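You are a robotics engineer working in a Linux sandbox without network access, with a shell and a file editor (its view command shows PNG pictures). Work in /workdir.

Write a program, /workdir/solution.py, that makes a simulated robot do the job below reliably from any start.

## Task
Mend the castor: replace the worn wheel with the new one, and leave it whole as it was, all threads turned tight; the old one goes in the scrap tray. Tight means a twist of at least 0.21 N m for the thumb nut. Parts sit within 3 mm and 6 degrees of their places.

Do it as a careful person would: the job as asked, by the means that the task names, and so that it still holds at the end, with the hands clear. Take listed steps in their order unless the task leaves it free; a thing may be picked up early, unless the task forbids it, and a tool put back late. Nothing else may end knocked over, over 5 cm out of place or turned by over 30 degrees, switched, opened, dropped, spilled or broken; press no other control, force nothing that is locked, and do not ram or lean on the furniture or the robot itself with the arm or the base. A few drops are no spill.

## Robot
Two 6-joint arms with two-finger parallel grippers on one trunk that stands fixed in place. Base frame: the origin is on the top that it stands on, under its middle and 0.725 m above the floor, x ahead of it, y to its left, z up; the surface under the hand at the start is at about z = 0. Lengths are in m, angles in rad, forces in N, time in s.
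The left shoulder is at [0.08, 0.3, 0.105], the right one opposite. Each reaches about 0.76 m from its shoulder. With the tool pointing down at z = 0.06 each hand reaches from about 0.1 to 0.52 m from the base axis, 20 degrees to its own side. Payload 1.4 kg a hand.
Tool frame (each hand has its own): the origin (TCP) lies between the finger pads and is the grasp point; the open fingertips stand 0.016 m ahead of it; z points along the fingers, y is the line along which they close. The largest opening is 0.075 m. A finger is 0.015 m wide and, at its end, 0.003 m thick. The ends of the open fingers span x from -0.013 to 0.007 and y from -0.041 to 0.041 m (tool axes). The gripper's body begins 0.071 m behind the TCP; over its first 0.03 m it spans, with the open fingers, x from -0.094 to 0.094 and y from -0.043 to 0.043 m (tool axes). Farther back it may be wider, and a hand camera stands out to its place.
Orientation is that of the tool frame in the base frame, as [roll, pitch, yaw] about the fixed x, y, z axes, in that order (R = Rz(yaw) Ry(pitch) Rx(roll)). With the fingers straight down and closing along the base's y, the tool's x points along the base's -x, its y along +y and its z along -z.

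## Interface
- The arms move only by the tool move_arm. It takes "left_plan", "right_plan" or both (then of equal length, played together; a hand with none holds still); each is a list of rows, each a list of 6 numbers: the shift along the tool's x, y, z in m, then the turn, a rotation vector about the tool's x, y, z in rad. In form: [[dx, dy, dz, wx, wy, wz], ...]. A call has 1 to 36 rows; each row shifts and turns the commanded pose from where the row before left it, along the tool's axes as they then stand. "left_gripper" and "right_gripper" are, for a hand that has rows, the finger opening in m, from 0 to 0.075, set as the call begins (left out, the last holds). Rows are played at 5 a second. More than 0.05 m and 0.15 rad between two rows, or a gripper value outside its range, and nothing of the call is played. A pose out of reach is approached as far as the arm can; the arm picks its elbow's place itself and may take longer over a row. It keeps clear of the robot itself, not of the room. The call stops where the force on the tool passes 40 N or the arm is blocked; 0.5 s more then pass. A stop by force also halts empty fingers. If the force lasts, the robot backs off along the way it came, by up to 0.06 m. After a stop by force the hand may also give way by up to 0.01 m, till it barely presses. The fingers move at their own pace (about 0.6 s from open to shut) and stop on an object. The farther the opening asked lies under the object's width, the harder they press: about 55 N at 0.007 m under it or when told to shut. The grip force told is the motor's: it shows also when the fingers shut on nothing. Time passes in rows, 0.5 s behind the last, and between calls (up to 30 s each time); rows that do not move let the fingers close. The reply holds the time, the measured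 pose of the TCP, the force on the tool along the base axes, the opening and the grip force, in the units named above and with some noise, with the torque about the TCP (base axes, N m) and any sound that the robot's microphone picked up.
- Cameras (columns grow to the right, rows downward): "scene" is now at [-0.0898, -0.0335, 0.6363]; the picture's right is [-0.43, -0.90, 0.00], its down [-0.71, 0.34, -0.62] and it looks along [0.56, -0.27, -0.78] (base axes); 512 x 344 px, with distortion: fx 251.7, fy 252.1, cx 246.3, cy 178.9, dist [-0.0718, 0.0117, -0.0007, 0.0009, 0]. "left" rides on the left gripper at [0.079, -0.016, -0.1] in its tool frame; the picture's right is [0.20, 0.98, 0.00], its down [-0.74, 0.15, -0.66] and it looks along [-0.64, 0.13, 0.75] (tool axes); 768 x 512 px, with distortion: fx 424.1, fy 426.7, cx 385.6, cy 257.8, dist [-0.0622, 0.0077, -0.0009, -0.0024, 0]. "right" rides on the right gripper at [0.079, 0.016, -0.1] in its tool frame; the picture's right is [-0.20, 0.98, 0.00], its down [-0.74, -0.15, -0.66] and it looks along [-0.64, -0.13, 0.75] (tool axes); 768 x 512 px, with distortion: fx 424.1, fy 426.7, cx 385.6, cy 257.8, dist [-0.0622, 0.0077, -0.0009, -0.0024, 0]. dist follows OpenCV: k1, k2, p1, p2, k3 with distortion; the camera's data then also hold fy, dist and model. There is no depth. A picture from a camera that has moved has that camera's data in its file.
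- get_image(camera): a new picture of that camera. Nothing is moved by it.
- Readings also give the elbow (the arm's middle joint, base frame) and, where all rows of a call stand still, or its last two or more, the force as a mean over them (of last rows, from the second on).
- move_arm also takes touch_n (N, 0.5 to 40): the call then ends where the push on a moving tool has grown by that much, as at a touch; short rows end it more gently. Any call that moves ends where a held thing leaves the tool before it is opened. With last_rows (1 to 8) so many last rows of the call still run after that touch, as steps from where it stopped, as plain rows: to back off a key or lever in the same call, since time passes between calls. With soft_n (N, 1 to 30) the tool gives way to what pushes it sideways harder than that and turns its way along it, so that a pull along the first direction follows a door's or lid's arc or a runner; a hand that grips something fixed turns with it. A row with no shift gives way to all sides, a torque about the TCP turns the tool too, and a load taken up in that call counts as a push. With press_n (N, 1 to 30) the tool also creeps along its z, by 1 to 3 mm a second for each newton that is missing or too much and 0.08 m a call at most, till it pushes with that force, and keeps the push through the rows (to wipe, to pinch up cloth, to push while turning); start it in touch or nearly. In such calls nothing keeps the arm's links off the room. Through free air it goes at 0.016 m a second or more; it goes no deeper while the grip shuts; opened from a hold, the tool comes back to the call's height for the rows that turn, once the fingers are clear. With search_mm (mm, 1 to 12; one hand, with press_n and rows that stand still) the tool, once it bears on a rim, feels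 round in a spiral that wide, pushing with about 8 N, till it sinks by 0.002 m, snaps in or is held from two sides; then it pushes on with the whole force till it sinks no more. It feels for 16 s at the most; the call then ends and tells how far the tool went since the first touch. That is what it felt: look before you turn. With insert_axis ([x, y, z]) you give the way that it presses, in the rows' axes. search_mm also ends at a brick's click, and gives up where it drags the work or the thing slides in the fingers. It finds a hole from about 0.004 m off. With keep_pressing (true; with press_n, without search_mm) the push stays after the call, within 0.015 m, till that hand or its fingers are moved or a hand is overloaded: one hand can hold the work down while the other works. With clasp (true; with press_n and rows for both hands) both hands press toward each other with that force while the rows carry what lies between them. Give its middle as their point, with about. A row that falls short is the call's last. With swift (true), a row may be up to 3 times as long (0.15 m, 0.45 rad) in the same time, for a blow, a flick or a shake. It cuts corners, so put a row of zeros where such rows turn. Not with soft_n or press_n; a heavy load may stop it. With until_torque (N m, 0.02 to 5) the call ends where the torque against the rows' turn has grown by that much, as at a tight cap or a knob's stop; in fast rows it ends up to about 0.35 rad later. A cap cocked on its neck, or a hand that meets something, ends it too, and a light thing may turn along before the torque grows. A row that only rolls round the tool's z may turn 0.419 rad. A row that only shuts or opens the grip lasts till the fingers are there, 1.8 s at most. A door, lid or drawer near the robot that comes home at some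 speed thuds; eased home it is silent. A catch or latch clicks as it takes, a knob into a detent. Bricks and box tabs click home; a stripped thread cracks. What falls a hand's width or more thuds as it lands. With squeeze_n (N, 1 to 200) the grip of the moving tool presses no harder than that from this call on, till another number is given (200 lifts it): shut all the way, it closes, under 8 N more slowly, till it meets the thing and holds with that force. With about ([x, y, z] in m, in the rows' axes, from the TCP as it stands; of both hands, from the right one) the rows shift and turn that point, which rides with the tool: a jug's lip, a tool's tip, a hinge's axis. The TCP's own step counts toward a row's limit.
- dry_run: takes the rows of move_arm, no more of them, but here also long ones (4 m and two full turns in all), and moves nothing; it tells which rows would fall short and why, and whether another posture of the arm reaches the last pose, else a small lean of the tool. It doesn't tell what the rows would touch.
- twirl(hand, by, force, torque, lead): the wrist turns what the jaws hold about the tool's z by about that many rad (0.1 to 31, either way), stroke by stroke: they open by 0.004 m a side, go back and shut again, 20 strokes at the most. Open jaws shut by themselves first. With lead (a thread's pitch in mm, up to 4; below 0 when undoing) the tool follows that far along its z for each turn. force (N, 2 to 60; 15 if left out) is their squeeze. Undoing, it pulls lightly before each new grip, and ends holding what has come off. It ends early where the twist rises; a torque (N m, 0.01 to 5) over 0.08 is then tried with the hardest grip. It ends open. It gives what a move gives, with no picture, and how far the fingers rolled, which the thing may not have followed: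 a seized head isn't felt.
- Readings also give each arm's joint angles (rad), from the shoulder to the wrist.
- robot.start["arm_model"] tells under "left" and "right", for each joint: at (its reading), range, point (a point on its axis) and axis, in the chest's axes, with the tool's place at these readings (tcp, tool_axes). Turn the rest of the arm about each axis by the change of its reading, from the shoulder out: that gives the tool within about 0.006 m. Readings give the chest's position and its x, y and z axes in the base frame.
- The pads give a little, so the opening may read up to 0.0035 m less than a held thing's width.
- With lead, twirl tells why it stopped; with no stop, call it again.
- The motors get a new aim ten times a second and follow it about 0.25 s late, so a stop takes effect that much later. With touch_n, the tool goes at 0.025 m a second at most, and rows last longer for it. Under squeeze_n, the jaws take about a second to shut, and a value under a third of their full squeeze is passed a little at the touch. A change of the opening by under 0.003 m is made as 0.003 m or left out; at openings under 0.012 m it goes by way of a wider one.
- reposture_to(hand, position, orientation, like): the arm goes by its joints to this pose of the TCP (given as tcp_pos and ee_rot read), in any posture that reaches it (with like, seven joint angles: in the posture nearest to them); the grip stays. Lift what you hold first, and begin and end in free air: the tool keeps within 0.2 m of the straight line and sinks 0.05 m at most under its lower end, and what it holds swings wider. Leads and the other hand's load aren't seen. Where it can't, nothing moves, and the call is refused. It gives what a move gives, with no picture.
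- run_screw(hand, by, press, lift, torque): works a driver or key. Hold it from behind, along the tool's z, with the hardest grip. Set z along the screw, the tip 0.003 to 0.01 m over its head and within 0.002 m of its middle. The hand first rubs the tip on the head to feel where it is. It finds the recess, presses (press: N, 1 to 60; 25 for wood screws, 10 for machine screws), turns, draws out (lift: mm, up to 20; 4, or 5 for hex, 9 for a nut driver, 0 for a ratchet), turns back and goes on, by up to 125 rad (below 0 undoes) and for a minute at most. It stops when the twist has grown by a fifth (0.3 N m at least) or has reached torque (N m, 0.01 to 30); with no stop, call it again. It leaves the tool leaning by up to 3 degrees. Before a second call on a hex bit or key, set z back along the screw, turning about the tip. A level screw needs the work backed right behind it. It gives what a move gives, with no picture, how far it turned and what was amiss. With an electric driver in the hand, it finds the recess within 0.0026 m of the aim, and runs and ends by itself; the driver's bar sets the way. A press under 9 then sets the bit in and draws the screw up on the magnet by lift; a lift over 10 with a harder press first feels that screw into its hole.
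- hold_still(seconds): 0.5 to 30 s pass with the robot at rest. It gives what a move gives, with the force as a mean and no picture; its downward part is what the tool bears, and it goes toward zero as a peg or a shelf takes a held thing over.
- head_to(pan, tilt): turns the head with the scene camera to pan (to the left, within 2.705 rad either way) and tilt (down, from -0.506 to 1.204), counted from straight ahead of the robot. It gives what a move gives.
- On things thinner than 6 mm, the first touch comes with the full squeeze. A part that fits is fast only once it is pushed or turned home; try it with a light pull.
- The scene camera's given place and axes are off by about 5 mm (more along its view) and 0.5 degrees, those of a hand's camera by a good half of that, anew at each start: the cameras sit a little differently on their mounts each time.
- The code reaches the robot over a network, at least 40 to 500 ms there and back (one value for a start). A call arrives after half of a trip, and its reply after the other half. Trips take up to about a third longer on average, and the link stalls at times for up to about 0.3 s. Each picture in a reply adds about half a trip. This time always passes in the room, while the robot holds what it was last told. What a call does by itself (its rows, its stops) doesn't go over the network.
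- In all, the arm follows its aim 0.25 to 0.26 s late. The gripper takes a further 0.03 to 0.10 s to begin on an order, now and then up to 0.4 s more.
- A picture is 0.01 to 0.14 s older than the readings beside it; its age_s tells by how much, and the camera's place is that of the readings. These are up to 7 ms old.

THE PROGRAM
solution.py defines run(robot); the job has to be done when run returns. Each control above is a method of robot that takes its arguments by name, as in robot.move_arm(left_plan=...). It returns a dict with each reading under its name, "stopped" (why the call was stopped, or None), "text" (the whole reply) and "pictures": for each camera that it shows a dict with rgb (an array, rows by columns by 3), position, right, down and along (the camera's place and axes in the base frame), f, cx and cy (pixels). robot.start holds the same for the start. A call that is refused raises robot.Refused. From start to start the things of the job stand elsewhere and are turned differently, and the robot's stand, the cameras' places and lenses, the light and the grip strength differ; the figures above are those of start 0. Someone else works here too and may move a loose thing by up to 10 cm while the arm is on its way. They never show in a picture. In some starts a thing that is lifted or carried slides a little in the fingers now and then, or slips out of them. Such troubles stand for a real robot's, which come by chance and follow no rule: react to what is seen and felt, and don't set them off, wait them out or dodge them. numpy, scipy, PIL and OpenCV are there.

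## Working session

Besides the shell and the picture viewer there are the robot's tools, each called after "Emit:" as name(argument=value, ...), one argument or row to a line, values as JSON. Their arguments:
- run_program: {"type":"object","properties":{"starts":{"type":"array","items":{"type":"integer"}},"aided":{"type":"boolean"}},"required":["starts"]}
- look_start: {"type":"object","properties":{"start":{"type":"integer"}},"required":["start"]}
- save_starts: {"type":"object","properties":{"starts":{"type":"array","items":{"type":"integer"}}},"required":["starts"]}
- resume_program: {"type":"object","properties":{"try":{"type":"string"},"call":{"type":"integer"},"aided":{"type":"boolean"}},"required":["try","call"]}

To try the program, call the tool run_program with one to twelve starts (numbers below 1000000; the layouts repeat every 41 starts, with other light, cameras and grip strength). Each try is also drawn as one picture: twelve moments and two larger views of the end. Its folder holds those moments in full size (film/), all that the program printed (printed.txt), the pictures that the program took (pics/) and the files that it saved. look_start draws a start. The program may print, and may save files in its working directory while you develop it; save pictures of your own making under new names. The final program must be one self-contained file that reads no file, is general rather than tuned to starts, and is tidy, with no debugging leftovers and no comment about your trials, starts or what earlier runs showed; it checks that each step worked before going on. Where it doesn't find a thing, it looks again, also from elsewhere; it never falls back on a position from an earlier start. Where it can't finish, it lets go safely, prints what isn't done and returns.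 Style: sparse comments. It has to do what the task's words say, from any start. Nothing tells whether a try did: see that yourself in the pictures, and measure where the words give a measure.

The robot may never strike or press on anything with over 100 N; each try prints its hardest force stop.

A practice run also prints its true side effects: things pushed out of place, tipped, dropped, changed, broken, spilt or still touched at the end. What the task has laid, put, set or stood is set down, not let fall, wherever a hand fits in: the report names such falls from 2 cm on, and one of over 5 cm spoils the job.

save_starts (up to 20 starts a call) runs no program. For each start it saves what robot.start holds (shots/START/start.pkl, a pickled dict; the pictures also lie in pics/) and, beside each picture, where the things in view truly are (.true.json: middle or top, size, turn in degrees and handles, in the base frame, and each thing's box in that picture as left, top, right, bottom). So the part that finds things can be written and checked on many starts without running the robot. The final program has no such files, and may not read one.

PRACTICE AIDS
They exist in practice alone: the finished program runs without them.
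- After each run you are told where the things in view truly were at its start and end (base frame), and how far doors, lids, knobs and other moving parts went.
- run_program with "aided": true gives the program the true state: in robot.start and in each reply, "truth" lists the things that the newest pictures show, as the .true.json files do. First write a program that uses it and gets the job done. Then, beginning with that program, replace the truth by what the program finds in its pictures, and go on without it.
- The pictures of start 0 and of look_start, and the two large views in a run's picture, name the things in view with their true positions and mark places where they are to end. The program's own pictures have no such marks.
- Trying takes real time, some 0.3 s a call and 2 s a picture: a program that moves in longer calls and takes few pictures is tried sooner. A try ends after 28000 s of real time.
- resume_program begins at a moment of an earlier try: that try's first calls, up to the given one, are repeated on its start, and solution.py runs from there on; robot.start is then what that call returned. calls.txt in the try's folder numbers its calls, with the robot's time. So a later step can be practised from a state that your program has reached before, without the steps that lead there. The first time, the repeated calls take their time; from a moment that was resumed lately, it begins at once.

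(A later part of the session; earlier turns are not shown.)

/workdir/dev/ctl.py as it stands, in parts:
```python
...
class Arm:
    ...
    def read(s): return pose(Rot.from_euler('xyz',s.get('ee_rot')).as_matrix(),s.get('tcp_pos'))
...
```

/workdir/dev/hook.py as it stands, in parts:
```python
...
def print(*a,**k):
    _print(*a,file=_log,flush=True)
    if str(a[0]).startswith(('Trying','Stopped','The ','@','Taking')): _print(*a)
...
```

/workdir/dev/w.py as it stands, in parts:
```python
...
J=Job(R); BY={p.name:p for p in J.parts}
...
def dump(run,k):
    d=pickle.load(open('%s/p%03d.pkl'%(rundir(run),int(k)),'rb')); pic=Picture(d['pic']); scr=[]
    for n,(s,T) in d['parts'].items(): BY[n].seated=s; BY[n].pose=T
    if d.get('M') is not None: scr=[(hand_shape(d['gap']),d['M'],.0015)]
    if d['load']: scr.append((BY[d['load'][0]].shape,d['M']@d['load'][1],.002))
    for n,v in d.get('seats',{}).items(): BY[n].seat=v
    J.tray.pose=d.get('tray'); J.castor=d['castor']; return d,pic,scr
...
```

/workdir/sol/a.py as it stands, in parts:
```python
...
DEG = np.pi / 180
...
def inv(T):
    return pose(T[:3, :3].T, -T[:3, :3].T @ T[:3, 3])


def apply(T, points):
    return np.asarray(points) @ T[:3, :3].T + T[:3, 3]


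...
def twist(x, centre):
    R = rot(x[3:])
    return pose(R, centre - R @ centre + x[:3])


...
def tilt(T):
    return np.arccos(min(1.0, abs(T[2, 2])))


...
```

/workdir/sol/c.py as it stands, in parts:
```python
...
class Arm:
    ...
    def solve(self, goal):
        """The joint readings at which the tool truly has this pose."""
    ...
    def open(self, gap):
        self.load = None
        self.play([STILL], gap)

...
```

Emit:
run_program(
  starts=[164,166,167,169,170,171,172,173,174,175],
  aided=true,
)

```text
start 164: the program crashed; ended at 2797 s after 1757 calls; force stops 0; side effects: none; picture: runs/065_start164/film.png
truly, at the start (base frame, m): new wheel middle [0.308, 0.042, 0.031], turned 170.0 degrees; side plate middle [0.3, -0.159, 0.099], turned -90.0 degrees; thumb nut middle [0.3, -0.203, 0.111], turned -90.0 degrees; thumb nut middle [0.3, -0.115, 0.111], turned -90.0 degrees; yellow axle cap middle [0.3, -0.115, 0.126], turned -90.0 degrees; worn wheel middle [0.3, -0.115, 0.059], turned -90.0 degrees; scrap tray top [0.31, -0.45, 0.013], turned -90.0 degrees; castor fork in its holder middle [0.3, -0.178, 0.068], turned -90.0 degrees; scrap tray middle [0.31, -0.45, 0.023], turned -90.0 degrees; repair board middle [0.32, -0.115, 0.005], turned -90.0 degrees; castor leaflet middle [0.572, -0.118, 0.133], turned -93.0 degrees; yut throwing stick middle [0.43, 0.582, 0.046], turned -90.0 degrees; yut throwing stick middle [0.43, 0.614, 0.046], turned -90.0 degrees; game tray middle [0.43, 0.63, 0.05], turned -180.0 degrees; new year envelope middle [0.65, 0.65, 0.036], its own corners [[0.597, 0.564, 0.035], [0.687, 0.556, 0.035], [0.703, 0.736, 0.035], [0.613, 0.744, 0.035]], 100% lying open
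truly, at the end (base frame, m): new wheel middle [0.3, -0.116, 0.059], turned 155.0 degrees; white spacer middle [0.3, -0.116, 0.087], turned -120.0 degrees; side plate middle [0.301, -0.16, 0.099], turned -90.0 degrees; thumb nut middle [0.3, -0.204, 0.111], turned -95.0 degrees; thumb nut middle [0.3, -0.116, 0.111], turned -140.0 degrees; yellow axle cap middle [0.246, -0.016, 0.017], turned 68.0 degrees; worn wheel middle [0.309, -0.45, 0.035], turned -154.0 degrees; repair board middle [0.32, -0.115, 0.005], turned -90.0 degrees; castor fork in its holder middle [0.3, -0.179, 0.068], turned -90.0 degrees; castor leaflet middle [0.572, -0.118, 0.133], turned -93.0 degrees; yut throwing stick middle [0.43, 0.582, 0.046], turned -90.0 degrees; yut throwing stick middle [0.43, 0.614, 0.046], turned -90.0 degrees; game tray middle [0.43, 0.63, 0.05], turned -180.0 degrees; yut throwing stick middle [0.43, 0.646, 0.046], turned -90.0 degrees; yut throwing stick middle [0.43, 0.678, 0.046], turned -90.0 degrees; scrap tray middle [0.31, -0.45, 0.023], turned -90.0 degrees
truly, parts that move: ginger sweet carton back flap turns from 0 (shut) to 108 (open) degrees: 106 at the start, 106 to 106 on the way, 106 at the end; ginger sweet carton left flap turns from 0 (shut) to 108 (open) degrees: 100 at the start, 100 to 100 on the way, 100 at the end
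@ case ('install', 'cap')
@ DROP cap install [-15.1  29.6 134.5]
Trying again: the cap slipped out of the fingers.
Taking the new wheel off again: the cap was not found.
Trying again: the cap does not go on.
Trying again: the cap does not go on.
dev time limit

start 166: the program crashed; ended at 2568 s after 1550 calls; force stops 0; side effects: none; picture: runs/065_start166/film.png
truly, at the start (base frame, m): new wheel middle [0.262, 0.04, 0.031], turned 178.0 degrees; side plate middle [0.3, -0.159, 0.099], turned -90.0 degrees; thumb nut middle [0.3, -0.203, 0.111], turned -90.0 degrees; thumb nut middle [0.3, -0.115, 0.111], turned -90.0 degrees; yellow axle cap middle [0.3, -0.115, 0.126], turned -90.0 degrees; worn wheel middle [0.3, -0.115, 0.059], turned -90.0 degrees; castor fork in its holder middle [0.3, -0.178, 0.068], turned -90.0 degrees; scrap tray middle [0.31, -0.45, 0.023], turned -90.0 degrees; repair board middle [0.32, -0.115, 0.005], turned -90.0 degrees; yut throwing stick middle [0.43, 0.582, 0.046], turned -90.0 degrees; yut throwing stick middle [0.43, 0.614, 0.046], turned -90.0 degrees; castor leaflet middle [0.563, 0.008, 0.133], turned -92.0 degrees; game tray middle [0.43, 0.63, 0.05], turned -180.0 degrees; new year envelope middle [0.65, 0.65, 0.036], its own corners [[0.597, 0.564, 0.035], [0.687, 0.556, 0.035], [0.703, 0.736, 0.035], [0.613, 0.744, 0.035]], 100% lying open
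truly, at the end (base frame, m): new wheel middle [0.262, 0.04, 0.031], turned 178.0 degrees; white spacer middle [0.309, -0.086, 0.033], turned 78.0 degrees; side plate middle [0.155, 0.084, 0.005], turned -104.0 degrees; thumb nut middle [0.156, -0.535, 0.007], turned -46.0 degrees; thumb nut middle [0.155, -0.096, 0.007], turned 87.0 degrees; yellow axle cap middle [0.352, -0.015, 0.017], turned -112.0 degrees; worn wheel middle [0.308, -0.448, 0.035], turned -155.0 degrees; scrap tray top [0.31, -0.45, 0.013], turned -90.0 degrees; repair board middle [0.32, -0.115, 0.005], turned -90.0 degrees; castor fork in its holder middle [0.301, -0.178, 0.068], turned -90.0 degrees; castor leaflet middle [0.563, 0.008, 0.133], turned -92.0 degrees; scrap tray middle [0.31, -0.45, 0.023], turned -90.0 degrees; yut throwing stick middle [0.43, 0.614, 0.046], turned -90.0 degrees; game tray middle [0.43, 0.63, 0.05], turned -180.0 degrees; yut throwing stick middle [0.43, 0.646, 0.046], turned -90.0 degrees; yut throwing stick middle [0.43, 0.678, 0.046], turned -90.0 degrees
truly, parts that move: ginger sweet carton back flap turns from 0 (shut) to 108 (open) degrees: 106 at the start, 106 to 106 on the way, 106 at the end
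@ case ('remove', 'spacer')
Trying again: the axle nut slipped out of the fingers.
@ DROP spacer remove [ 27.6   3.3 135.2]
Trying again: the spacer slipped out of the fingers.
Trying again: the spacer could not be gripped.
Trying again: the spacer could not be gripped.
Trying again: the spacer could not be gripped.
Trying again: the spacer could not be gripped.
Trying again: the spacer could not be gripped.
Trying again: the spacer could not be gripped.
Trying again: the spacer could not be gripped.
dev time limit

start 167: the program crashed; ended at 2768 s after 1419 calls; force stops 0; side effects: none; picture: runs/065_start167/film.png
truly, at the start (base frame, m): new wheel middle [0.257, 0.381, 0.031], turned -5.0 degrees; side plate middle [0.3, -0.059, 0.099], turned -90.0 degrees; thumb nut middle [0.3, -0.103, 0.111], turned -90.0 degrees; thumb nut middle [0.3, -0.015, 0.111], turned -90.0 degrees; yellow axle cap middle [0.3, -0.015, 0.126], turned -90.0 degrees; worn wheel middle [0.3, -0.015, 0.059], turned -90.0 degrees; scrap tray top [0.31, -0.35, 0.013], turned -90.0 degrees; scrap tray middle [0.31, -0.35, 0.023], turned -90.0 degrees; castor fork in its holder middle [0.3, -0.078, 0.068], turned -90.0 degrees; repair board middle [0.32, -0.015, 0.005], turned -90.0 degrees; ginger sweet carton back flap middle [0.365, -0.645, 0.215], turned to 106.0 degrees (shut 0.0, open 108.0); castor leaflet middle [0.628, 0.012, 0.133], turned -90.0 degrees; yut throwing stick middle [0.43, 0.682, 0.046], turned -90.0 degrees; yut throwing stick middle [0.43, 0.714, 0.046], turned -90.0 degrees; game tray middle [0.43, 0.73, 0.05], turned -180.0 degrees
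truly, at the end (base frame, m): new wheel middle [0.299, -0.016, 0.059], turned -81.0 degrees; side plate middle [0.299, -0.06, 0.099], turned -90.0 degrees; thumb nut middle [0.299, -0.104, 0.111], turned 159.0 degrees; thumb nut middle [0.279, 0.106, 0.016], turned 113.0 degrees; yellow axle cap middle [0.129, 0.111, 0.009], turned 87.0 degrees; worn wheel middle [0.308, -0.348, 0.035], turned -150.0 degrees; scrap tray top [0.31, -0.351, 0.013], turned -90.0 degrees; castor fork in its holder middle [0.299, -0.079, 0.068], turned -90.0 degrees; repair board middle [0.32, -0.016, 0.005], turned -90.0 degrees; scrap tray middle [0.31, -0.351, 0.023], turned -90.0 degrees; castor leaflet middle [0.628, 0.012, 0.133], turned -90.0 degrees; yut throwing stick middle [0.43, 0.682, 0.046], turned -90.0 degrees; yut throwing stick middle [0.43, 0.714, 0.046], turned -90.0 degrees
truly, parts that move: ginger sweet carton back flap turns from 0 (shut) to 108 (open) degrees: 106 at the start, 106 to 106 on the way, 106 at the end; ginger sweet carton left flap turns from 0 (shut) to 108 (open) degrees: 100 at the start, 100 to 100 on the way, 100 at the end
@ case ('install', 'cap')
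@ DROP cap install [ 17.8  23.9 135.4]
Trying again: the cap slipped out of the fingers.
Taking the new wheel off again: the cap was not found.
dev time limit

start 169: the program ran to its end; ended at 2341 s after 1235 calls; force stops 0; side effects: none; picture: runs/065_start169/film.png
truly, at the start (base frame, m): new wheel middle [0.302, 0.513, 0.031], turned 99.0 degrees; side plate middle [0.3, 0.041, 0.099], turned -90.0 degrees; thumb nut middle [0.3, -0.003, 0.111], turned -90.0 degrees; thumb nut middle [0.3, 0.085, 0.111], turned -90.0 degrees; yellow axle cap middle [0.3, 0.085, 0.126], turned -90.0 degrees; worn wheel middle [0.3, 0.085, 0.059], turned -90.0 degrees; scrap tray top [0.31, -0.25, 0.013], turned -90.0 degrees; scrap tray middle [0.31, -0.25, 0.023], turned -90.0 degrees; castor leaflet middle [0.574, 0.189, 0.133], turned -85.0 degrees; repair board middle [0.32, 0.085, 0.005], turned -90.0 degrees; castor fork in its holder middle [0.3, 0.022, 0.068], turned -90.0 degrees; mackerel tin middle [0.67, -0.65, 0.115], turned -10.0 degrees
truly, at the end (base frame, m): new wheel middle [0.3, 0.085, 0.059], turned 18.0 degrees; side plate middle [0.3, 0.042, 0.099], turned -90.0 degrees; thumb nut middle [0.389, -0.115, 0.016], turned 141.0 degrees; thumb nut middle [0.111, 0.282, 0.014], turned 137.0 degrees; yellow axle cap middle [0.298, 0.205, 0.017], turned -41.0 degrees; worn wheel middle [0.309, -0.251, 0.035], turned -137.0 degrees; scrap tray top [0.31, -0.25, 0.013], turned -90.0 degrees; scrap tray middle [0.31, -0.25, 0.023], turned -90.0 degrees; ginger sweet carton back flap middle [0.365, -0.545, 0.215], turned to 106.0 degrees (shut 0.0, open 108.0); repair board middle [0.32, 0.085, 0.005], turned -90.0 degrees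; ginger sweet carton left flap middle [0.274, -0.68, 0.216], turned to 100.0 degrees (shut 0.0, open 108.0); ginger sweet bag middle [0.364, -0.682, 0.132], turned 0.0 degrees; ginger sweet carton middle [0.365, -0.68, 0.125], turned 0.0 degrees; castor fork in its holder middle [0.3, 0.023, 0.068], turned -90.0 degrees; castor leaflet middle [0.574, 0.189, 0.133], turned -85.0 degrees
truly, parts that move: ginger sweet carton back flap turns from 0 (shut) to 108 (open) degrees: 106 at the start, 106 to 106 on the way, 106 at the end; ginger sweet carton right flap turns from 0 (shut) to 108 (open) degrees: 98 at the start, 98 to 98 on the way, 98 at the end; ginger sweet carton left flap turns from 0 (shut) to 108 (open) degrees: 100 at the start, 100 to 100 on the way, 100 at the end
@ case ('install', 'axle nut')
@ DROP axle nut install [ 25.9  13.9 133.1]
Trying again: the axle nut slipped out of the fingers.
Trying again: the axle nut slipped out of the fingers.
Taking the new wheel off again: the axle nut was not found.
Trying again: the new wheel slipped out of the fingers.
Trying again: the axle nut was not found.
Trying again: the side plate slipped out of the fingers.
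solution.py:323: RuntimeWarning: invalid value encountered in scalar divide
  return Fit(T, np.linalg.inv(H), met.sum(), met.sum() / weight.sum(), least)
Stopped: the rear nut was not found. Not done: install the rear nut, install the axle nut, install the cap, check the worn wheel.

start 170: the program ran to its end; ended at 1537 s after 940 calls; force stops 0; side effects: none; picture: runs/065_start170/film.png
truly, at the start (base frame, m): new wheel middle [0.283, 0.561, 0.028], turned 88.0 degrees; side plate middle [0.3, 0.041, 0.099], turned -90.0 degrees; thumb nut middle [0.3, -0.003, 0.111], turned -90.0 degrees; thumb nut middle [0.3, 0.085, 0.111], turned -90.0 degrees; yellow axle cap middle [0.3, 0.085, 0.126], turned -90.0 degrees; worn wheel middle [0.3, 0.085, 0.059], turned -90.0 degrees; scrap tray top [0.31, -0.25, 0.013], turned -90.0 degrees; scrap tray middle [0.31, -0.25, 0.023], turned -90.0 degrees; repair board middle [0.32, 0.085, 0.005], turned -90.0 degrees; castor leaflet middle [0.572, 0.074, 0.133], turned -89.0 degrees; castor fork in its holder middle [0.3, 0.022, 0.068], turned -90.0 degrees; ginger sweet carton middle [0.365, -0.68, 0.125], turned 0.0 degrees; mackerel tin middle [0.67, -0.65, 0.115], turned -10.0 degrees
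truly, at the end (base frame, m): new wheel middle [0.3, 0.085, 0.059], turned -13.0 degrees; side plate middle [0.299, 0.041, 0.099], turned -90.0 degrees; thumb nut middle [0.3, -0.003, 0.111], turned 9.0 degrees; thumb nut middle [0.3, 0.085, 0.111], turned 153.0 degrees; yellow axle cap middle [0.3, 0.085, 0.126], turned -61.0 degrees; worn wheel middle [0.308, -0.253, 0.035], turned -137.0 degrees; scrap tray top [0.31, -0.25, 0.013], turned -90.0 degrees; scrap tray middle [0.31, -0.25, 0.023], turned -90.0 degrees; ginger sweet carton back flap middle [0.365, -0.545, 0.215], turned to 106.0 degrees (shut 0.0, open 108.0); repair board middle [0.32, 0.085, 0.005], turned -90.0 degrees; ginger sweet carton left flap middle [0.274, -0.68, 0.216], turned to 100.0 degrees (shut 0.0, open 108.0); ginger sweet bag middle [0.364, -0.682, 0.132], turned 0.0 degrees; ginger sweet carton middle [0.365, -0.68, 0.125], turned 0.0 degrees; castor fork in its holder middle [0.3, 0.022, 0.068], turned -90.0 degrees; ginger sweet carton right flap middle [0.454, -0.68, 0.216], turned to 98.0 degrees (shut 0.0, open 108.0)
truly, parts that move: ginger sweet carton back flap turns from 0 (shut) to 108 (open) degrees: 106 at the start, 106 to 106 on the way, 106 at the end; ginger sweet carton right flap turns from 0 (shut) to 108 (open) degrees: 98 at the start, 98 to 98 on the way, 98 at the end; ginger sweet carton left flap turns from 0 (shut) to 108 (open) degrees: 100 at the start, 100 to 100 on the way, 100 at the end
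@ case ('install', 'spacer')
Trying again: the axle nut slipped out of the fingers.
@ DROP spacer install [-29.2  14.6 135.9]
Trying again: the spacer slipped out of the fingers.
Taking the new wheel off again: the spacer was not found.
Trying again: the new wheel slipped out of the fingers.
The castor has its new wheel, and the worn one is in the scrap tray.

start 171: the program ran to its end; ended at 1384 s after 760 calls; force stops 0; side effects: none; picture: runs/065_start171/film.png
truly, at the start (base frame, m): new wheel middle [0.242, 0.383, 0.031], turned -77.0 degrees; side plate middle [0.3, 0.041, 0.099], turned -90.0 degrees; thumb nut middle [0.3, -0.003, 0.111], turned -90.0 degrees; thumb nut middle [0.3, 0.085, 0.111], turned -90.0 degrees; yellow axle cap middle [0.3, 0.085, 0.126], turned -90.0 degrees; worn wheel middle [0.3, 0.085, 0.059], turned -90.0 degrees; scrap tray top [0.31, -0.25, 0.013], turned -90.0 degrees; scrap tray middle [0.31, -0.25, 0.023], turned -90.0 degrees; repair board middle [0.32, 0.085, 0.005], turned -90.0 degrees; castor leaflet middle [0.564, 0.076, 0.133], turned -91.0 degrees; castor fork in its holder middle [0.3, 0.022, 0.068], turned -90.0 degrees; ginger sweet carton middle [0.365, -0.68, 0.125], turned 0.0 degrees; mackerel tin middle [0.67, -0.65, 0.115], turned -10.0 degrees
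truly, at the end (base frame, m): new wheel middle [0.3, 0.086, 0.059], turned 158.0 degrees; side plate middle [0.3, 0.041, 0.099], turned -89.0 degrees; thumb nut middle [0.3, -0.003, 0.111], turned 24.0 degrees; thumb nut middle [0.3, 0.085, 0.111], turned 60.0 degrees; yellow axle cap middle [0.3, 0.085, 0.126], turned -62.0 degrees; worn wheel middle [0.31, -0.249, 0.035], turned -138.0 degrees; scrap tray top [0.31, -0.25, 0.013], turned -90.0 degrees; scrap tray middle [0.31, -0.25, 0.023], turned -90.0 degrees; ginger sweet carton back flap middle [0.365, -0.545, 0.215], turned to 106.0 degrees (shut 0.0, open 108.0); repair board middle [0.32, 0.085, 0.005], turned -90.0 degrees; ginger sweet carton left flap middle [0.274, -0.68, 0.216], turned to 100.0 degrees (shut 0.0, open 108.0); ginger sweet bag middle [0.364, -0.682, 0.132], turned 0.0 degrees; ginger sweet carton middle [0.365, -0.68, 0.125], turned 0.0 degrees; castor fork in its holder middle [0.3, 0.023, 0.068], turned -90.0 degrees
truly, parts that move: ginger sweet carton back flap turns from 0 (shut) to 108 (open) degrees: 106 at the start, 106 to 106 on the way, 106 at the end; ginger sweet carton right flap turns from 0 (shut) to 108 (open) degrees: 98 at the start, 98 to 98 on the way, 98 at the end; ginger sweet carton left flap turns from 0 (shut) to 108 (open) degrees: 100 at the start, 100 to 100 on the way, 100 at the end
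@ case ('install', 'spacer')
@ DROP spacer install [ 19.9  19.7 135.4]
Trying again: the spacer slipped out of the fingers.
The castor has its new wheel, and the worn one is in the scrap tray.

start 172: the program crashed; ended at 2847 s after 1408 calls; force stops 0; side effects: none; picture: runs/065_start172/film.png
truly, at the start (base frame, m): new wheel middle [0.306, 0.073, 0.031], turned 56.0 degrees; side plate middle [0.3, -0.159, 0.099], turned -90.0 degrees; thumb nut middle [0.3, -0.203, 0.111], turned -90.0 degrees; thumb nut middle [0.3, -0.115, 0.111], turned -90.0 degrees; yellow axle cap middle [0.3, -0.115, 0.126], turned -90.0 degrees; worn wheel middle [0.3, -0.115, 0.059], turned -90.0 degrees; castor fork in its holder middle [0.3, -0.178, 0.068], turned -90.0 degrees; scrap tray middle [0.31, -0.45, 0.023], turned -90.0 degrees; castor leaflet middle [0.598, -0.2, 0.133], turned -95.0 degrees; repair board middle [0.32, -0.115, 0.005], turned -90.0 degrees; yut throwing stick middle [0.43, 0.582, 0.046], turned -90.0 degrees; yut throwing stick middle [0.43, 0.614, 0.046], turned -90.0 degrees; game tray middle [0.43, 0.63, 0.05], turned -180.0 degrees; new year envelope middle [0.65, 0.65, 0.036], its own corners [[0.597, 0.564, 0.035], [0.687, 0.556, 0.035], [0.703, 0.736, 0.035], [0.613, 0.744, 0.035]], 100% lying open
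truly, at the end (base frame, m): new wheel middle [0.299, -0.116, 0.059], turned 39.0 degrees; white spacer middle [0.299, -0.116, 0.087], turned 140.0 degrees; side plate middle [0.299, -0.16, 0.099], turned -90.0 degrees; thumb nut middle [0.299, -0.204, 0.111], turned 161.0 degrees; thumb nut middle [0.299, -0.116, 0.111], turned 176.0 degrees; yellow axle cap middle [0.325, -0.095, 0.077], turned -86.0 degrees; worn wheel middle [0.305, -0.449, 0.035], turned -154.0 degrees; castor fork in its holder middle [0.299, -0.179, 0.068], turned -90.0 degrees; repair board middle [0.32, -0.116, 0.005], turned -90.0 degrees; castor leaflet middle [0.598, -0.2, 0.133], turned -95.0 degrees; yut throwing stick middle [0.43, 0.614, 0.046], turned -90.0 degrees; scrap tray middle [0.31, -0.451, 0.023], turned -90.0 degrees; game tray middle [0.43, 0.63, 0.05], turned -180.0 degrees; yut throwing stick middle [0.43, 0.646, 0.046], turned -90.0 degrees; yut throwing stick middle [0.43, 0.678, 0.046], turned -90.0 degrees
truly, parts that move: ginger sweet carton back flap turns from 0 (shut) to 108 (open) degrees: 106 at the start, 106 to 106 on the way, 106 at the end
@ case ('install', 'cap')
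@ DROP cap install [ 23.7  21.6 135.2]
Trying again: the cap slipped out of the fingers.
Taking the new wheel off again: the cap was not found.
dev time limit

start 173: the program ran to its end; ended at 2699 s after 1131 calls; force stops 0; side effects: castor cap is still touched; castor fork is still touched; picture: runs/065_start173/film.png
truly, at the start (base frame, m): new wheel middle [0.232, 0.376, 0.031], turned 119.0 degrees; side plate middle [0.3, 0.041, 0.099], turned -90.0 degrees; thumb nut middle [0.3, -0.003, 0.111], turned -90.0 degrees; thumb nut middle [0.3, 0.085, 0.111], turned -90.0 degrees; yellow axle cap middle [0.3, 0.085, 0.126], turned -90.0 degrees; worn wheel middle [0.3, 0.085, 0.059], turned -90.0 degrees; scrap tray top [0.31, -0.25, 0.013], turned -90.0 degrees; scrap tray middle [0.31, -0.25, 0.023], turned -90.0 degrees; repair board middle [0.32, 0.085, 0.005], turned -90.0 degrees; castor leaflet middle [0.58, 0.106, 0.133], turned -88.0 degrees; castor fork in its holder middle [0.3, 0.022, 0.068], turned -90.0 degrees; mackerel tin middle [0.67, -0.65, 0.115], turned -10.0 degrees
truly, at the end (base frame, m): new wheel middle [0.353, 0.445, 0.031], turned 61.0 degrees; white spacer middle [0.155, 0.086, 0.006], turned -117.0 degrees; side plate middle [0.369, 0.286, 0.014], turned 57.0 degrees; thumb nut middle [0.369, 0.187, 0.016], turned 61.0 degrees; thumb nut middle [0.298, 0.206, 0.016], turned -88.0 degrees; yellow axle cap middle [0.103, -0.093, 0.046], turned -59.0 degrees; worn wheel middle [0.308, -0.251, 0.035], turned -138.0 degrees; scrap tray top [0.31, -0.25, 0.013], turned -90.0 degrees; castor fork in its holder middle [0.3, 0.023, 0.068], turned -90.0 degrees; scrap tray middle [0.31, -0.25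, 0.023], turned -90.0 degrees; repair board middle [0.32, 0.085, 0.005], turned -90.0 degrees; castor leaflet middle [0.58, 0.106, 0.133], turned -88.0 degrees
truly, parts that move: ginger sweet carton back flap turns from 0 (shut) to 108 (open) degrees: 106 at the start, 106 to 106 on the way, 106 at the end; ginger sweet carton right flap turns from 0 (shut) to 108 (open) degrees: 98 at the start, 98 to 98 on the way, 98 at the end
@ case ('install', 'cap')
@ DROP cap install [-34.9   5.4 136.3]
Trying again: the cap slipped out of the fingers.
Taking the new wheel off again: the cap was not found.
Trying again: the cap was not found.
Trying again: the right arm was stopped: stopped in row 7 (right hand): the arm was blocked (forearm on something outside); the commanded pose is now the measured one.
Trying again: there is no room to put the cap down.
Trying again: there is no room to put the cap down.
Trying again: there is no room to put the cap down.
Stopped: the cap failed too often. Not done: gather the cap, install the new wheel, install the spacer, install the side plate, install the rear nut, install the axle nut, install the cap, check the worn wheel.
The right arm stays where it is: there is no room to put the cap down.

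start 174: the program ran to its end; ended at 1580 s after 880 calls; force stops 0; side effects: none; picture: runs/065_start174/film.png
truly, at the start (base frame, m): new wheel middle [0.223, 0.202, 0.031], turned -165.0 degrees; side plate middle [0.3, -0.059, 0.099], turned -90.0 degrees; thumb nut middle [0.3, -0.103, 0.111], turned -90.0 degrees; thumb nut middle [0.3, -0.015, 0.111], turned -90.0 degrees; yellow axle cap middle [0.3, -0.015, 0.126], turned -90.0 degrees; worn wheel middle [0.3, -0.015, 0.059], turned -90.0 degrees; scrap tray top [0.31, -0.35, 0.013], turned -90.0 degrees; scrap tray middle [0.31, -0.35, 0.023], turned -90.0 degrees; castor fork in its holder middle [0.3, -0.078, 0.068], turned -90.0 degrees; repair board middle [0.32, -0.015, 0.005], turned -90.0 degrees; castor leaflet middle [0.594, 0.011, 0.133], turned -97.0 degrees; ginger sweet carton back flap middle [0.365, -0.645, 0.215], turned to 106.0 degrees (shut 0.0, open 108.0); game tray middle [0.43, 0.73, 0.05], turned -180.0 degrees
truly, at the end (base frame, m): new wheel middle [0.3, -0.015, 0.059], turned 112.0 degrees; white spacer middle [0.3, -0.015, 0.087], turned -152.0 degrees; side plate middle [0.299, -0.059, 0.099], turned -90.0 degrees; thumb nut middle [0.3, -0.103, 0.111], turned 25.0 degrees; thumb nut middle [0.3, -0.015, 0.111], turned -25.0 degrees; yellow axle cap middle [0.3, -0.015, 0.126], turned 63.0 degrees; worn wheel middle [0.308, -0.346, 0.035], turned -150.0 degrees; scrap tray top [0.31, -0.35, 0.013], turned -90.0 degrees; scrap tray middle [0.31, -0.35, 0.023], turned -90.0 degrees; castor fork in its holder middle [0.3, -0.078, 0.068], turned -90.0 degrees; ginger sweet carton back flap middle [0.365, -0.645, 0.215], turned to 106.0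 degrees (shut 0.0, open 108.0); repair board middle [0.32, -0.015, 0.005], turned -90.0 degrees; yut throwing stick middle [0.43, 0.682, 0.046], turned -90.0 degrees; ginger sweet carton left flap middle [0.274, -0.78, 0.216], turned to 100.0 degrees (shut 0.0, open 108.0); yut throwing stick middle [0.43, 0.714, 0.046], turned -90.0 degrees
truly, parts that move: ginger sweet carton back flap turns from 0 (shut) to 108 (open) degrees: 106 at the start, 106 to 106 on the way, 106 at the end; ginger sweet carton left flap turns from 0 (shut) to 108 (open) degrees: 100 at the start, 100 to 100 on the way, 100 at the end
@ case ('install', 'cap')
@ DROP cap install [-32.2   2.5 134.4]
Trying again: the cap slipped out of the fingers.
The castor has its new wheel, and the worn one is in the scrap tray.

start 175: the program ran to its end; ended at 2252 s after 1112 calls; force stops 0; side effects: castor cap is still touched; picture: runs/065_start175/film.png
truly, at the start (base frame, m): new wheel middle [0.209, 0.449, 0.031], turned -84.0 degrees; side plate middle [0.3, 0.041, 0.099], turned -90.0 degrees; thumb nut middle [0.3, -0.003, 0.111], turned -90.0 degrees; thumb nut middle [0.3, 0.085, 0.111], turned -90.0 degrees; yellow axle cap middle [0.3, 0.085, 0.126], turned -90.0 degrees; worn wheel middle [0.3, 0.085, 0.059], turned -90.0 degrees; scrap tray top [0.31, -0.25, 0.013], turned -90.0 degrees; scrap tray middle [0.31, -0.25, 0.023], turned -90.0 degrees; repair board middle [0.32, 0.085, 0.005], turned -90.0 degrees; ginger sweet carton back flap middle [0.365, -0.545, 0.215], turned to 106.0 degrees (shut 0.0, open 108.0); castor fork in its holder middle [0.3, 0.022, 0.068], turned -90.0 degrees; castor leaflet middle [0.59, -0.027, 0.133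], turned -85.0 degrees; ginger sweet carton middle [0.365, -0.68, 0.125], turned 0.0 degrees; ginger sweet bag middle [0.364, -0.682, 0.132], turned 0.0 degrees; ginger sweet carton left flap middle [0.274, -0.68, 0.216], turned to 100.0 degrees (shut 0.0, open 108.0); mackerel tin middle [0.67, -0.65, 0.115], turned -10.0 degrees
truly, at the end (base frame, m): new wheel middle [0.352, 0.443, 0.031], turned -99.0 degrees; white spacer middle [0.279, 0.204, 0.015], turned -46.0 degrees; side plate middle [0.388, 0.246, 0.014], turned -70.0 degrees; thumb nut middle [0.332, 0.205, 0.016], turned -133.0 degrees; yellow axle cap middle [0.107, -0.089, 0.042], turned -82.0 degrees; worn wheel middle [0.309, -0.252, 0.035], turned -138.0 degrees; scrap tray top [0.31, -0.25, 0.013], turned -90.0 degrees; castor fork in its holder middle [0.3, 0.022, 0.068], turned -90.0 degrees; scrap tray middle [0.31, -0.25, 0.023], turned -90.0 degrees; repair board middle [0.32, 0.085, 0.005], turned -90.0 degrees
truly, parts that move: ginger sweet carton back flap turns from 0 (shut) to 108 (open) degrees: 106 at the start, 106 to 106 on the way, 106 at the end; ginger sweet carton left flap turns from 0 (shut) to 108 (open) degrees: 100 at the start, 100 to 100 on the way, 100 at the end; ginger sweet carton right flap turns from 0 (shut) to 108 (open) degrees: 98 at the start, 98 to 98 on the way, 98 at the end
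@ case ('install', 'cap')
@ DROP cap install [-24.9  16.2 134.2]
Trying again: the cap slipped out of the fingers.
Taking the new wheel off again: the cap was not found.
Trying again: the right arm was stopped: stopped in row 7 (right hand): the arm was blocked; the commanded pose is now the measured one.
Trying again: there is no room to put the cap down.
Trying again: there is no room to put the cap down.
Trying again: there is no room to put the cap down.
Trying again: there is no room to put the cap down.
Trying again: there is no room to put the cap down.
Trying again: there is no room to put the cap down.
Trying again: there is no room to put the cap down.
Stopped: the cap failed too often. Not done: gather the cap, install the new wheel, install the spacer, install the side plate, install the rear nut, install the axle nut, install the cap, check the worn wheel.
The right arm stays where it is: there is no room to put the cap down.
```

```bash
cd /workdir; cp solution_052.py solution.py; for s in 173 175; do echo == $s; awk '/gather cap/{n++} n>=2' runs/065_start$s/log.txt | cut -c1-190 | grep -v SAVED | tail -42; done
```

```text
== 173
L152 l t2578 sc 0.73/237 inn [0.7 0.  0.1] 0.5 tcp [ 12.8 149.1 180.7]
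  search   cap 1.13/66 at [-31.9 -12.   39.3] ax [ 0.61 -0.02 -0.79] hd 158.8
L153 l t2596 sc 0.73/370 inn [-0.1  0.4  0.2] 0.3 tcp [-51.9  10.8 181.8]
  loc   cap NOT FOUND
L154 r t2608 sc 0.74/262 inn [-0.9  0.6 -0.2] 0.2 tcp [-142.6 -167.2  179.9]
  search   cap 1.13/75 at [-34.  -16.7  40.1] ax [ 0.61 -0.04 -0.79] hd 193.8
L155 l t2632 sc 0.73/371 inn [ 0.4  0.3 -0.2] 0.1 tcp [-52.4   6.9 179.2]
  loc   cap 1.14/79 at [-32.7 -12.9  40.8] ax [ 0.61 -0.03 -0.79] hd 194.2
     truth yellow axle cap [-27. -14.  32.] 115.0 143
PARK [-191.9 -179.    12.8] yaw -58.3
PLAN cap right lean RIGHTING 2.5 roll 142.5 left 106.0 at [-32.7 -12.9  40.8] yaw 116.1
L156 r t2650 sc 0.67/195 inn [ 2.7 -0.7 -2.4] 0.3 tcp [-26.7 -16.   75. ]
  loc   cap 1.10/60 at [-31.6 -13.9  38.2] ax [ 0.6  -0.03 -0.8 ] hd 193.8
L157 r t2654 sc 0.62/171 inn [ 1.4 -0.3  0.5] 0.2 tcp [-26.4 -15.3  48. ]
  loc   cap 1.00/54 at [-33.8 -13.4  35.3] ax [ 0.59 -0.02 -0.8 ] hd 193.9
L158 r t2661 sc 0.60/161 inn [-0.2 -0.5 -0.4] 0.2 tcp [-29.1 -15.6  39. ]
  loc   cap 1.02/54 at [-33.3 -13.8  35.9] ax [ 0.59 -0.02 -0.8 ] hd 194.0
  picked gap 17.2 off [-4.5  1.1  3.1]
L159 r t2667 sc 0.64/164 inn [0.  0.5 0.2] 0.1 tcp [-28.6 -12.4  39. ] | cap 0.89/32 off [-4.2 -0.3  3.3] at [-32.9 -12.   35.9] tilt [33.9 -1.1]
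  lift None -> [-33.7 -13.   51.7] F [ 0.1 -0.2 -1.9]
PARK [-192. -179.   13.] yaw -58.3
   ! stopped in row 7 (right hand): the arm was blocked (forearm on something outside); the commanded pose is now the measured one ['the right forearm leant on something, up to 25 N']
Trying again: the right arm was stopped: stopped in row 7 (right hand): the arm was blocked (forearm on something outside); the commanded pose is now the measured one.
RECOVER cap
     truth yellow axle cap [-27. -12.  32.] 117.0 143
L160 r t2685 sc 0.92/5 inn [0. 0. 0.] 0.0 tcp [-194.1 -180.4   53.2] | cap 0.91/32 off [-4.3 -0.1  3.4] at [-192.5 -179.9   48. ] tilt [-52.1 -17.8]
PARK none
Trying again: there is no room to put the cap down.
RECOVER cap
     truth yellow axle cap [-197. -179.   46.] -59.0 107
L161 r t2685 sc 0.85/5 inn [0. 0. 0.] 0.0 tcp [-194.1 -180.4   53.2] | cap 0.91/32 off [-4.3 -0.1  3.4] at [-192.5 -179.9   48. ] tilt [-52.1 -17.8]
PARK none
Trying again: there is no room to put the cap down.
RECOVER cap
     truth yellow axle cap [-197. -179.   46.] -59.0 107
L162 r t2685 sc 0.87/5 inn [0. 0. 0.] 0.0 tcp [-194.1 -180.4   53.2] | cap 0.91/32 off [-4.3 -0.1  3.4] at [-192.5 -179.8   48. ] tilt [-52.1 -17.8]
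PARK none
Trying again: there is no room to put the cap down.
Stopped: the cap failed too often. Not done: gather the cap, install the new wheel, install the spacer, install the side plate, install the rear nut, install the axle nut, install the cap, c
L163 r t2698 sc 0.91/5 inn [0. 0. 0.] 0.0 tcp [-194.  -180.3   53.1] | cap 0.91/32 off [-4.3 -0.1  3.4] at [-192.4 -179.7   47.9] tilt [-52.1 -17.7]
PARK none
The right arm stays where it is: there is no room to put the cap down.
== 175
PARK [-199.1 -177.9    2.7] yaw -59.5
   ! stopped in row 7 (right hand): the arm was blocked; the commanded pose is now the measured one ['the right forearm leant on something, up to 22 N']
Trying again: the right arm was stopped: stopped in row 7 (right hand): the arm was blocked; the commanded pose is now the measured one.
RECOVER cap
     truth yellow axle cap [-142.    3.    9.] 4.0 89
L157 r t2219 sc 0.93/6 inn [0. 0. 0.] 0.0 tcp [-192.3 -174.8   52.7] | cap 0.91/25 off [-5.5 -0.2 15.1] at [-195.8 -175.4   37.1] tilt [-16.7  -9.3]
PARK none
Trying again: there is no room to put the cap down.
RECOVER cap
     truth yellow axle cap [-194. -175.   41.] -82.0 161
L158 r t2219 sc 0.87/6 inn [0. 0. 0.] 0.0 tcp [-192.3 -174.8   52.7] | cap 0.91/25 off [-5.5 -0.2 15.1] at [-195.8 -175.4   37.1] tilt [-16.7  -9.3]
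PARK none
Trying again: there is no room to put the cap down.
RECOVER cap
     truth yellow axle cap [-193. -174.   42.] -82.0 161
L159 r t2219 sc 0.92/6 inn [0. 0. 0.] 0.0 tcp [-192.3 -174.8   52.7] | cap 0.91/25 off [-5.5 -0.2 15.1] at [-195.8 -175.4   37.1] tilt [-16.7  -9.3]
PARK none
Trying again: there is no room to put the cap down.
RECOVER cap
     truth yellow axle cap [-193. -174.   42.] -82.0 161
L160 r t2219 sc 0.91/6 inn [0. 0. 0.] 0.0 tcp [-192.3 -174.8   52.7] | cap 0.91/25 off [-5.5 -0.2 15.1] at [-195.8 -175.4   37.1] tilt [-16.7  -9.3]
PARK none
Trying again: there is no room to put the cap down.
RECOVER cap
     truth yellow axle cap [-193. -174.   42.] -82.0 161
L161 r t2219 sc 0.93/6 inn [0. 0. 0.] 0.0 tcp [-192.3 -174.8   52.7] | cap 0.91/25 off [-5.5 -0.2 15.1] at [-195.8 -175.4   37.1] tilt [-16.7  -9.3]
PARK none
Trying again: there is no room to put the cap down.
RECOVER cap
     truth yellow axle cap [-193. -174.   42.] -82.0 161
L162 r t2219 sc 0.95/6 inn [0. 0. 0.] 0.0 tcp [-192.3 -174.8   52.7] | cap 0.91/25 off [-5.5 -0.2 15.1] at [-195.8 -175.4   37.1] tilt [-16.7  -9.3]
PARK none
Trying again: there is no room to put the cap down.
RECOVER cap
     truth yellow axle cap [-193. -174.   42.] -82.0 161
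L163 r t2219 sc 0.93/6 inn [0. 0. 0.] 0.0 tcp [-192.3 -174.8   52.7] | cap 0.91/25 off [-5.5 -0.2 15.1] at [-195.8 -175.4   37.1] tilt [-16.7  -9.3]
PARK none
Trying again: there is no room to put the cap down.
Stopped: the cap failed too often. Not done: gather the cap, install the new wheel, install the spacer, install the side plate, install the rear nut, install the axle nut, install the cap, c
L164 r t2252 sc 0.94/6 inn [0. 0. 0.] 0.0 tcp [-191.9 -174.4   53.2] | cap 0.91/25 off [-5.5 -0.2 15.1] at [-195.4 -175.    37.5] tilt [-16.8  -9.4]
PARK none
The right arm stays where it is: there is no room to put the cap down.
```

```bash
cd /workdir && ls runs/065_start173/film | head -20; python3 - <<'E'
import cv2,glob,numpy as np
ims=[]
for s in (173,175):
    f=sorted(glob.glob('runs/065_start%d/film/*'%s)); ims.append(np.hstack([cv2.resize(cv2.imread(x),(700,470)) for x in f[-2:]]))
cv2.imwrite('pics/m.png',np.vstack(ims))
E
```

```text
00_0s.png
01_60s.png
02_134s.png
03_217s.png
04_423s.png
05_649s.png
06_889s.png
07_1100s.png
08_1526s.png
09_1892s.png
10_2464s.png
11_2699s.png
```

View /workdir/pics/m.png

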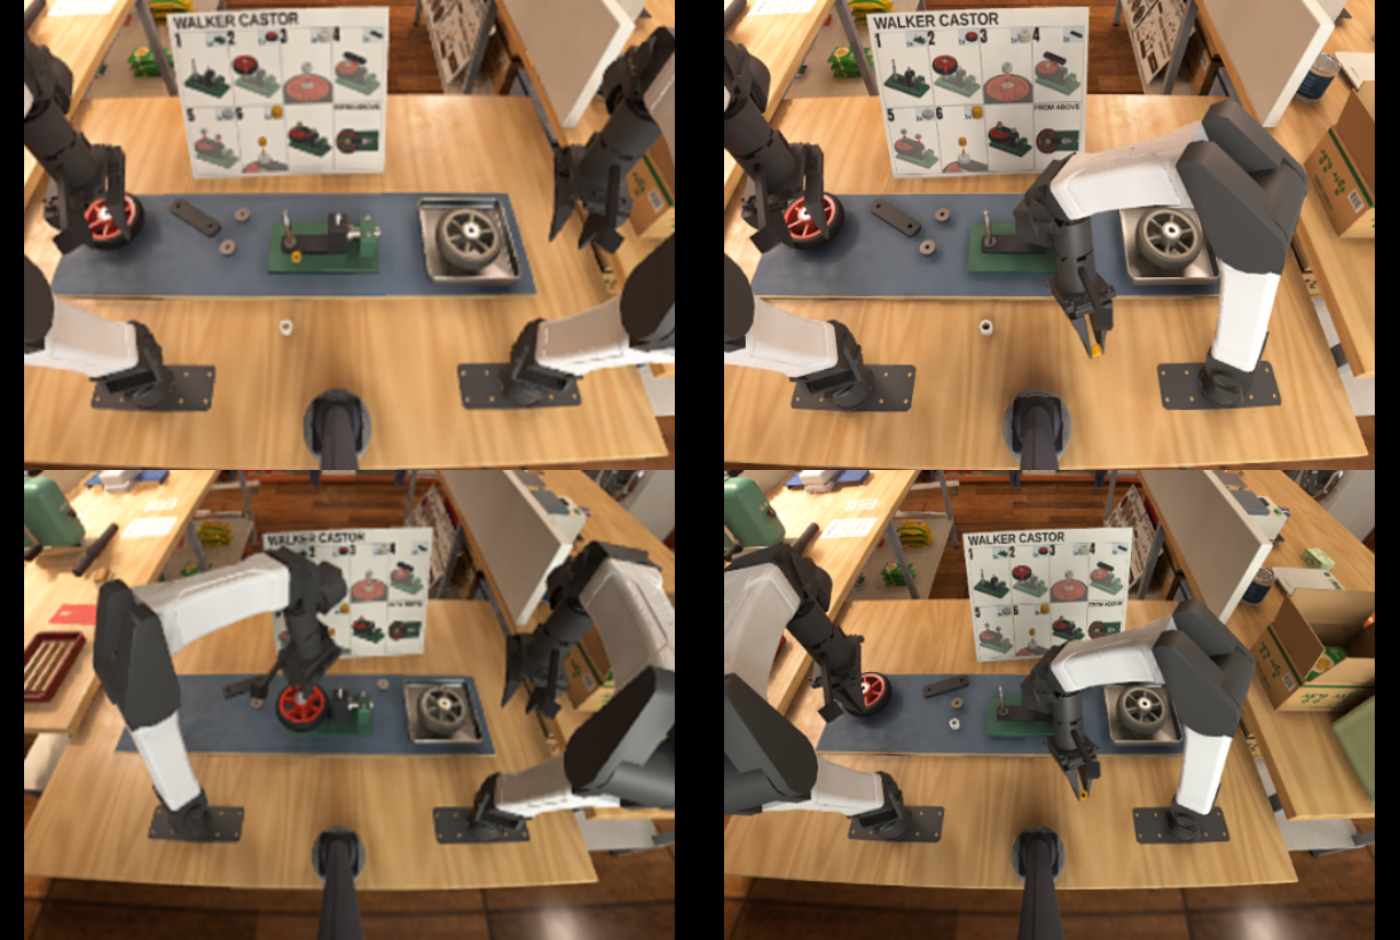

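```bash
cd /workdir && cat > dev/t56.py <<'E'
import sys
sys.argv=sys.argv[:1]
exec(open('/workdir/dev/w.py').read().split("if __name__")[0])
np.set_printoptions(suppress=True,precision=3,linewidth=160)
for run,k in (('65_173',160),('65_175',157)):
    d,pic,scr=dump(run,k); T=inv(d['T'])@d['M']; a=J.right; q=a.solve(T); print('tilt',tilt(T)/DEG,'z',T[:3,2],'q',q)
    S=np.eye(4)
    for axis,pivot,angle in zip(a.axes,a.pivots,q-a.rest):
        print('  pivot',apply(inv(J.castor),apply(S,pivot)),'in tool',apply(inv(T),apply(S,pivot)),'axis',S[:3,:3]@axis); S=S@twist(np.r_[0,0,0,axis*angle],pivot)
print(a.limits)
E
python3 dev/t56.py; grep -n "blocked" -B3 -A3 runs/065_start173/log.txt | head -0; cat runs/065_start173/printed.txt | tail -5 | cut -c1-200
```

```text
tilt 33.91721071960315 z [-0.532 -0.167 -0.83 ] q [0.978 0.356 1.953 1.317 1.215 0.546]
  pivot [-0.241 -0.386  0.064] in tool [ 0.1   -0.181  0.049] axis [0. 0. 1.]
  pivot [-0.23  -0.37   0.105] in tool [ 0.109 -0.168  0.007] axis [-0.829  0.559  0.   ]
  pivot [-0.178 -0.294  0.353] in tool [ 0.186 -0.108 -0.239] axis [-0.829  0.559 -0.   ]
  pivot [-0.053 -0.111  0.232] in tool [-0.031  0.022 -0.236] axis [-0.829  0.559 -0.   ]
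  pivot [-0.052 -0.111  0.148] in tool [-0.078  0.021 -0.166] axis [-0.495 -0.734  0.465]
  pivot [-0.091 -0.145  0.137] in tool [-0.044  0.    -0.131] axis [-0.532 -0.167 -0.83 ]
tilt 32.90816342590514 z [-0.525 -0.141 -0.84 ] q [0.974 0.333 1.972 1.292 1.208 0.524]
  pivot [-0.234 -0.384  0.064] in tool [ 0.106 -0.179  0.043] axis [0. 0. 1.]
  pivot [-0.223 -0.367  0.105] in tool [ 0.115 -0.165  0.   ] axis [-0.827  0.562  0.   ]
  pivot [-0.175 -0.295  0.355] in tool [ 0.189 -0.1   -0.245] axis [-0.827  0.562  0.   ]
  pivot [-0.052 -0.111  0.235] in tool [-0.031  0.023 -0.236] axis [-0.827  0.562  0.   ]
  pivot [-0.05  -0.108  0.151] in tool [-0.078  0.02  -0.166] axis [-0.505 -0.743  0.44 ]
  pivot [-0.088 -0.143  0.139] in tool [-0.044  0.    -0.131] axis [-0.525 -0.141 -0.84 ]
[[-2.583  3.019]
 [-1.536  2.059]
 [ 0.7    3.054]
 [-1.536  1.536]
 [ 0.035  3.107]
 [-2.059  2.059]]
Trying again: there is no room to put the cap down.
Trying again: there is no room to put the cap down.
Trying again: there is no room to put the cap down.
Stopped: the cap failed too often. Not done: gather the cap, install the new wheel, install the spacer, install the side plate, install the rear nut, install the axle nut, install the cap, check the w
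The right arm stays where it is: there is no room to put the cap down.
```

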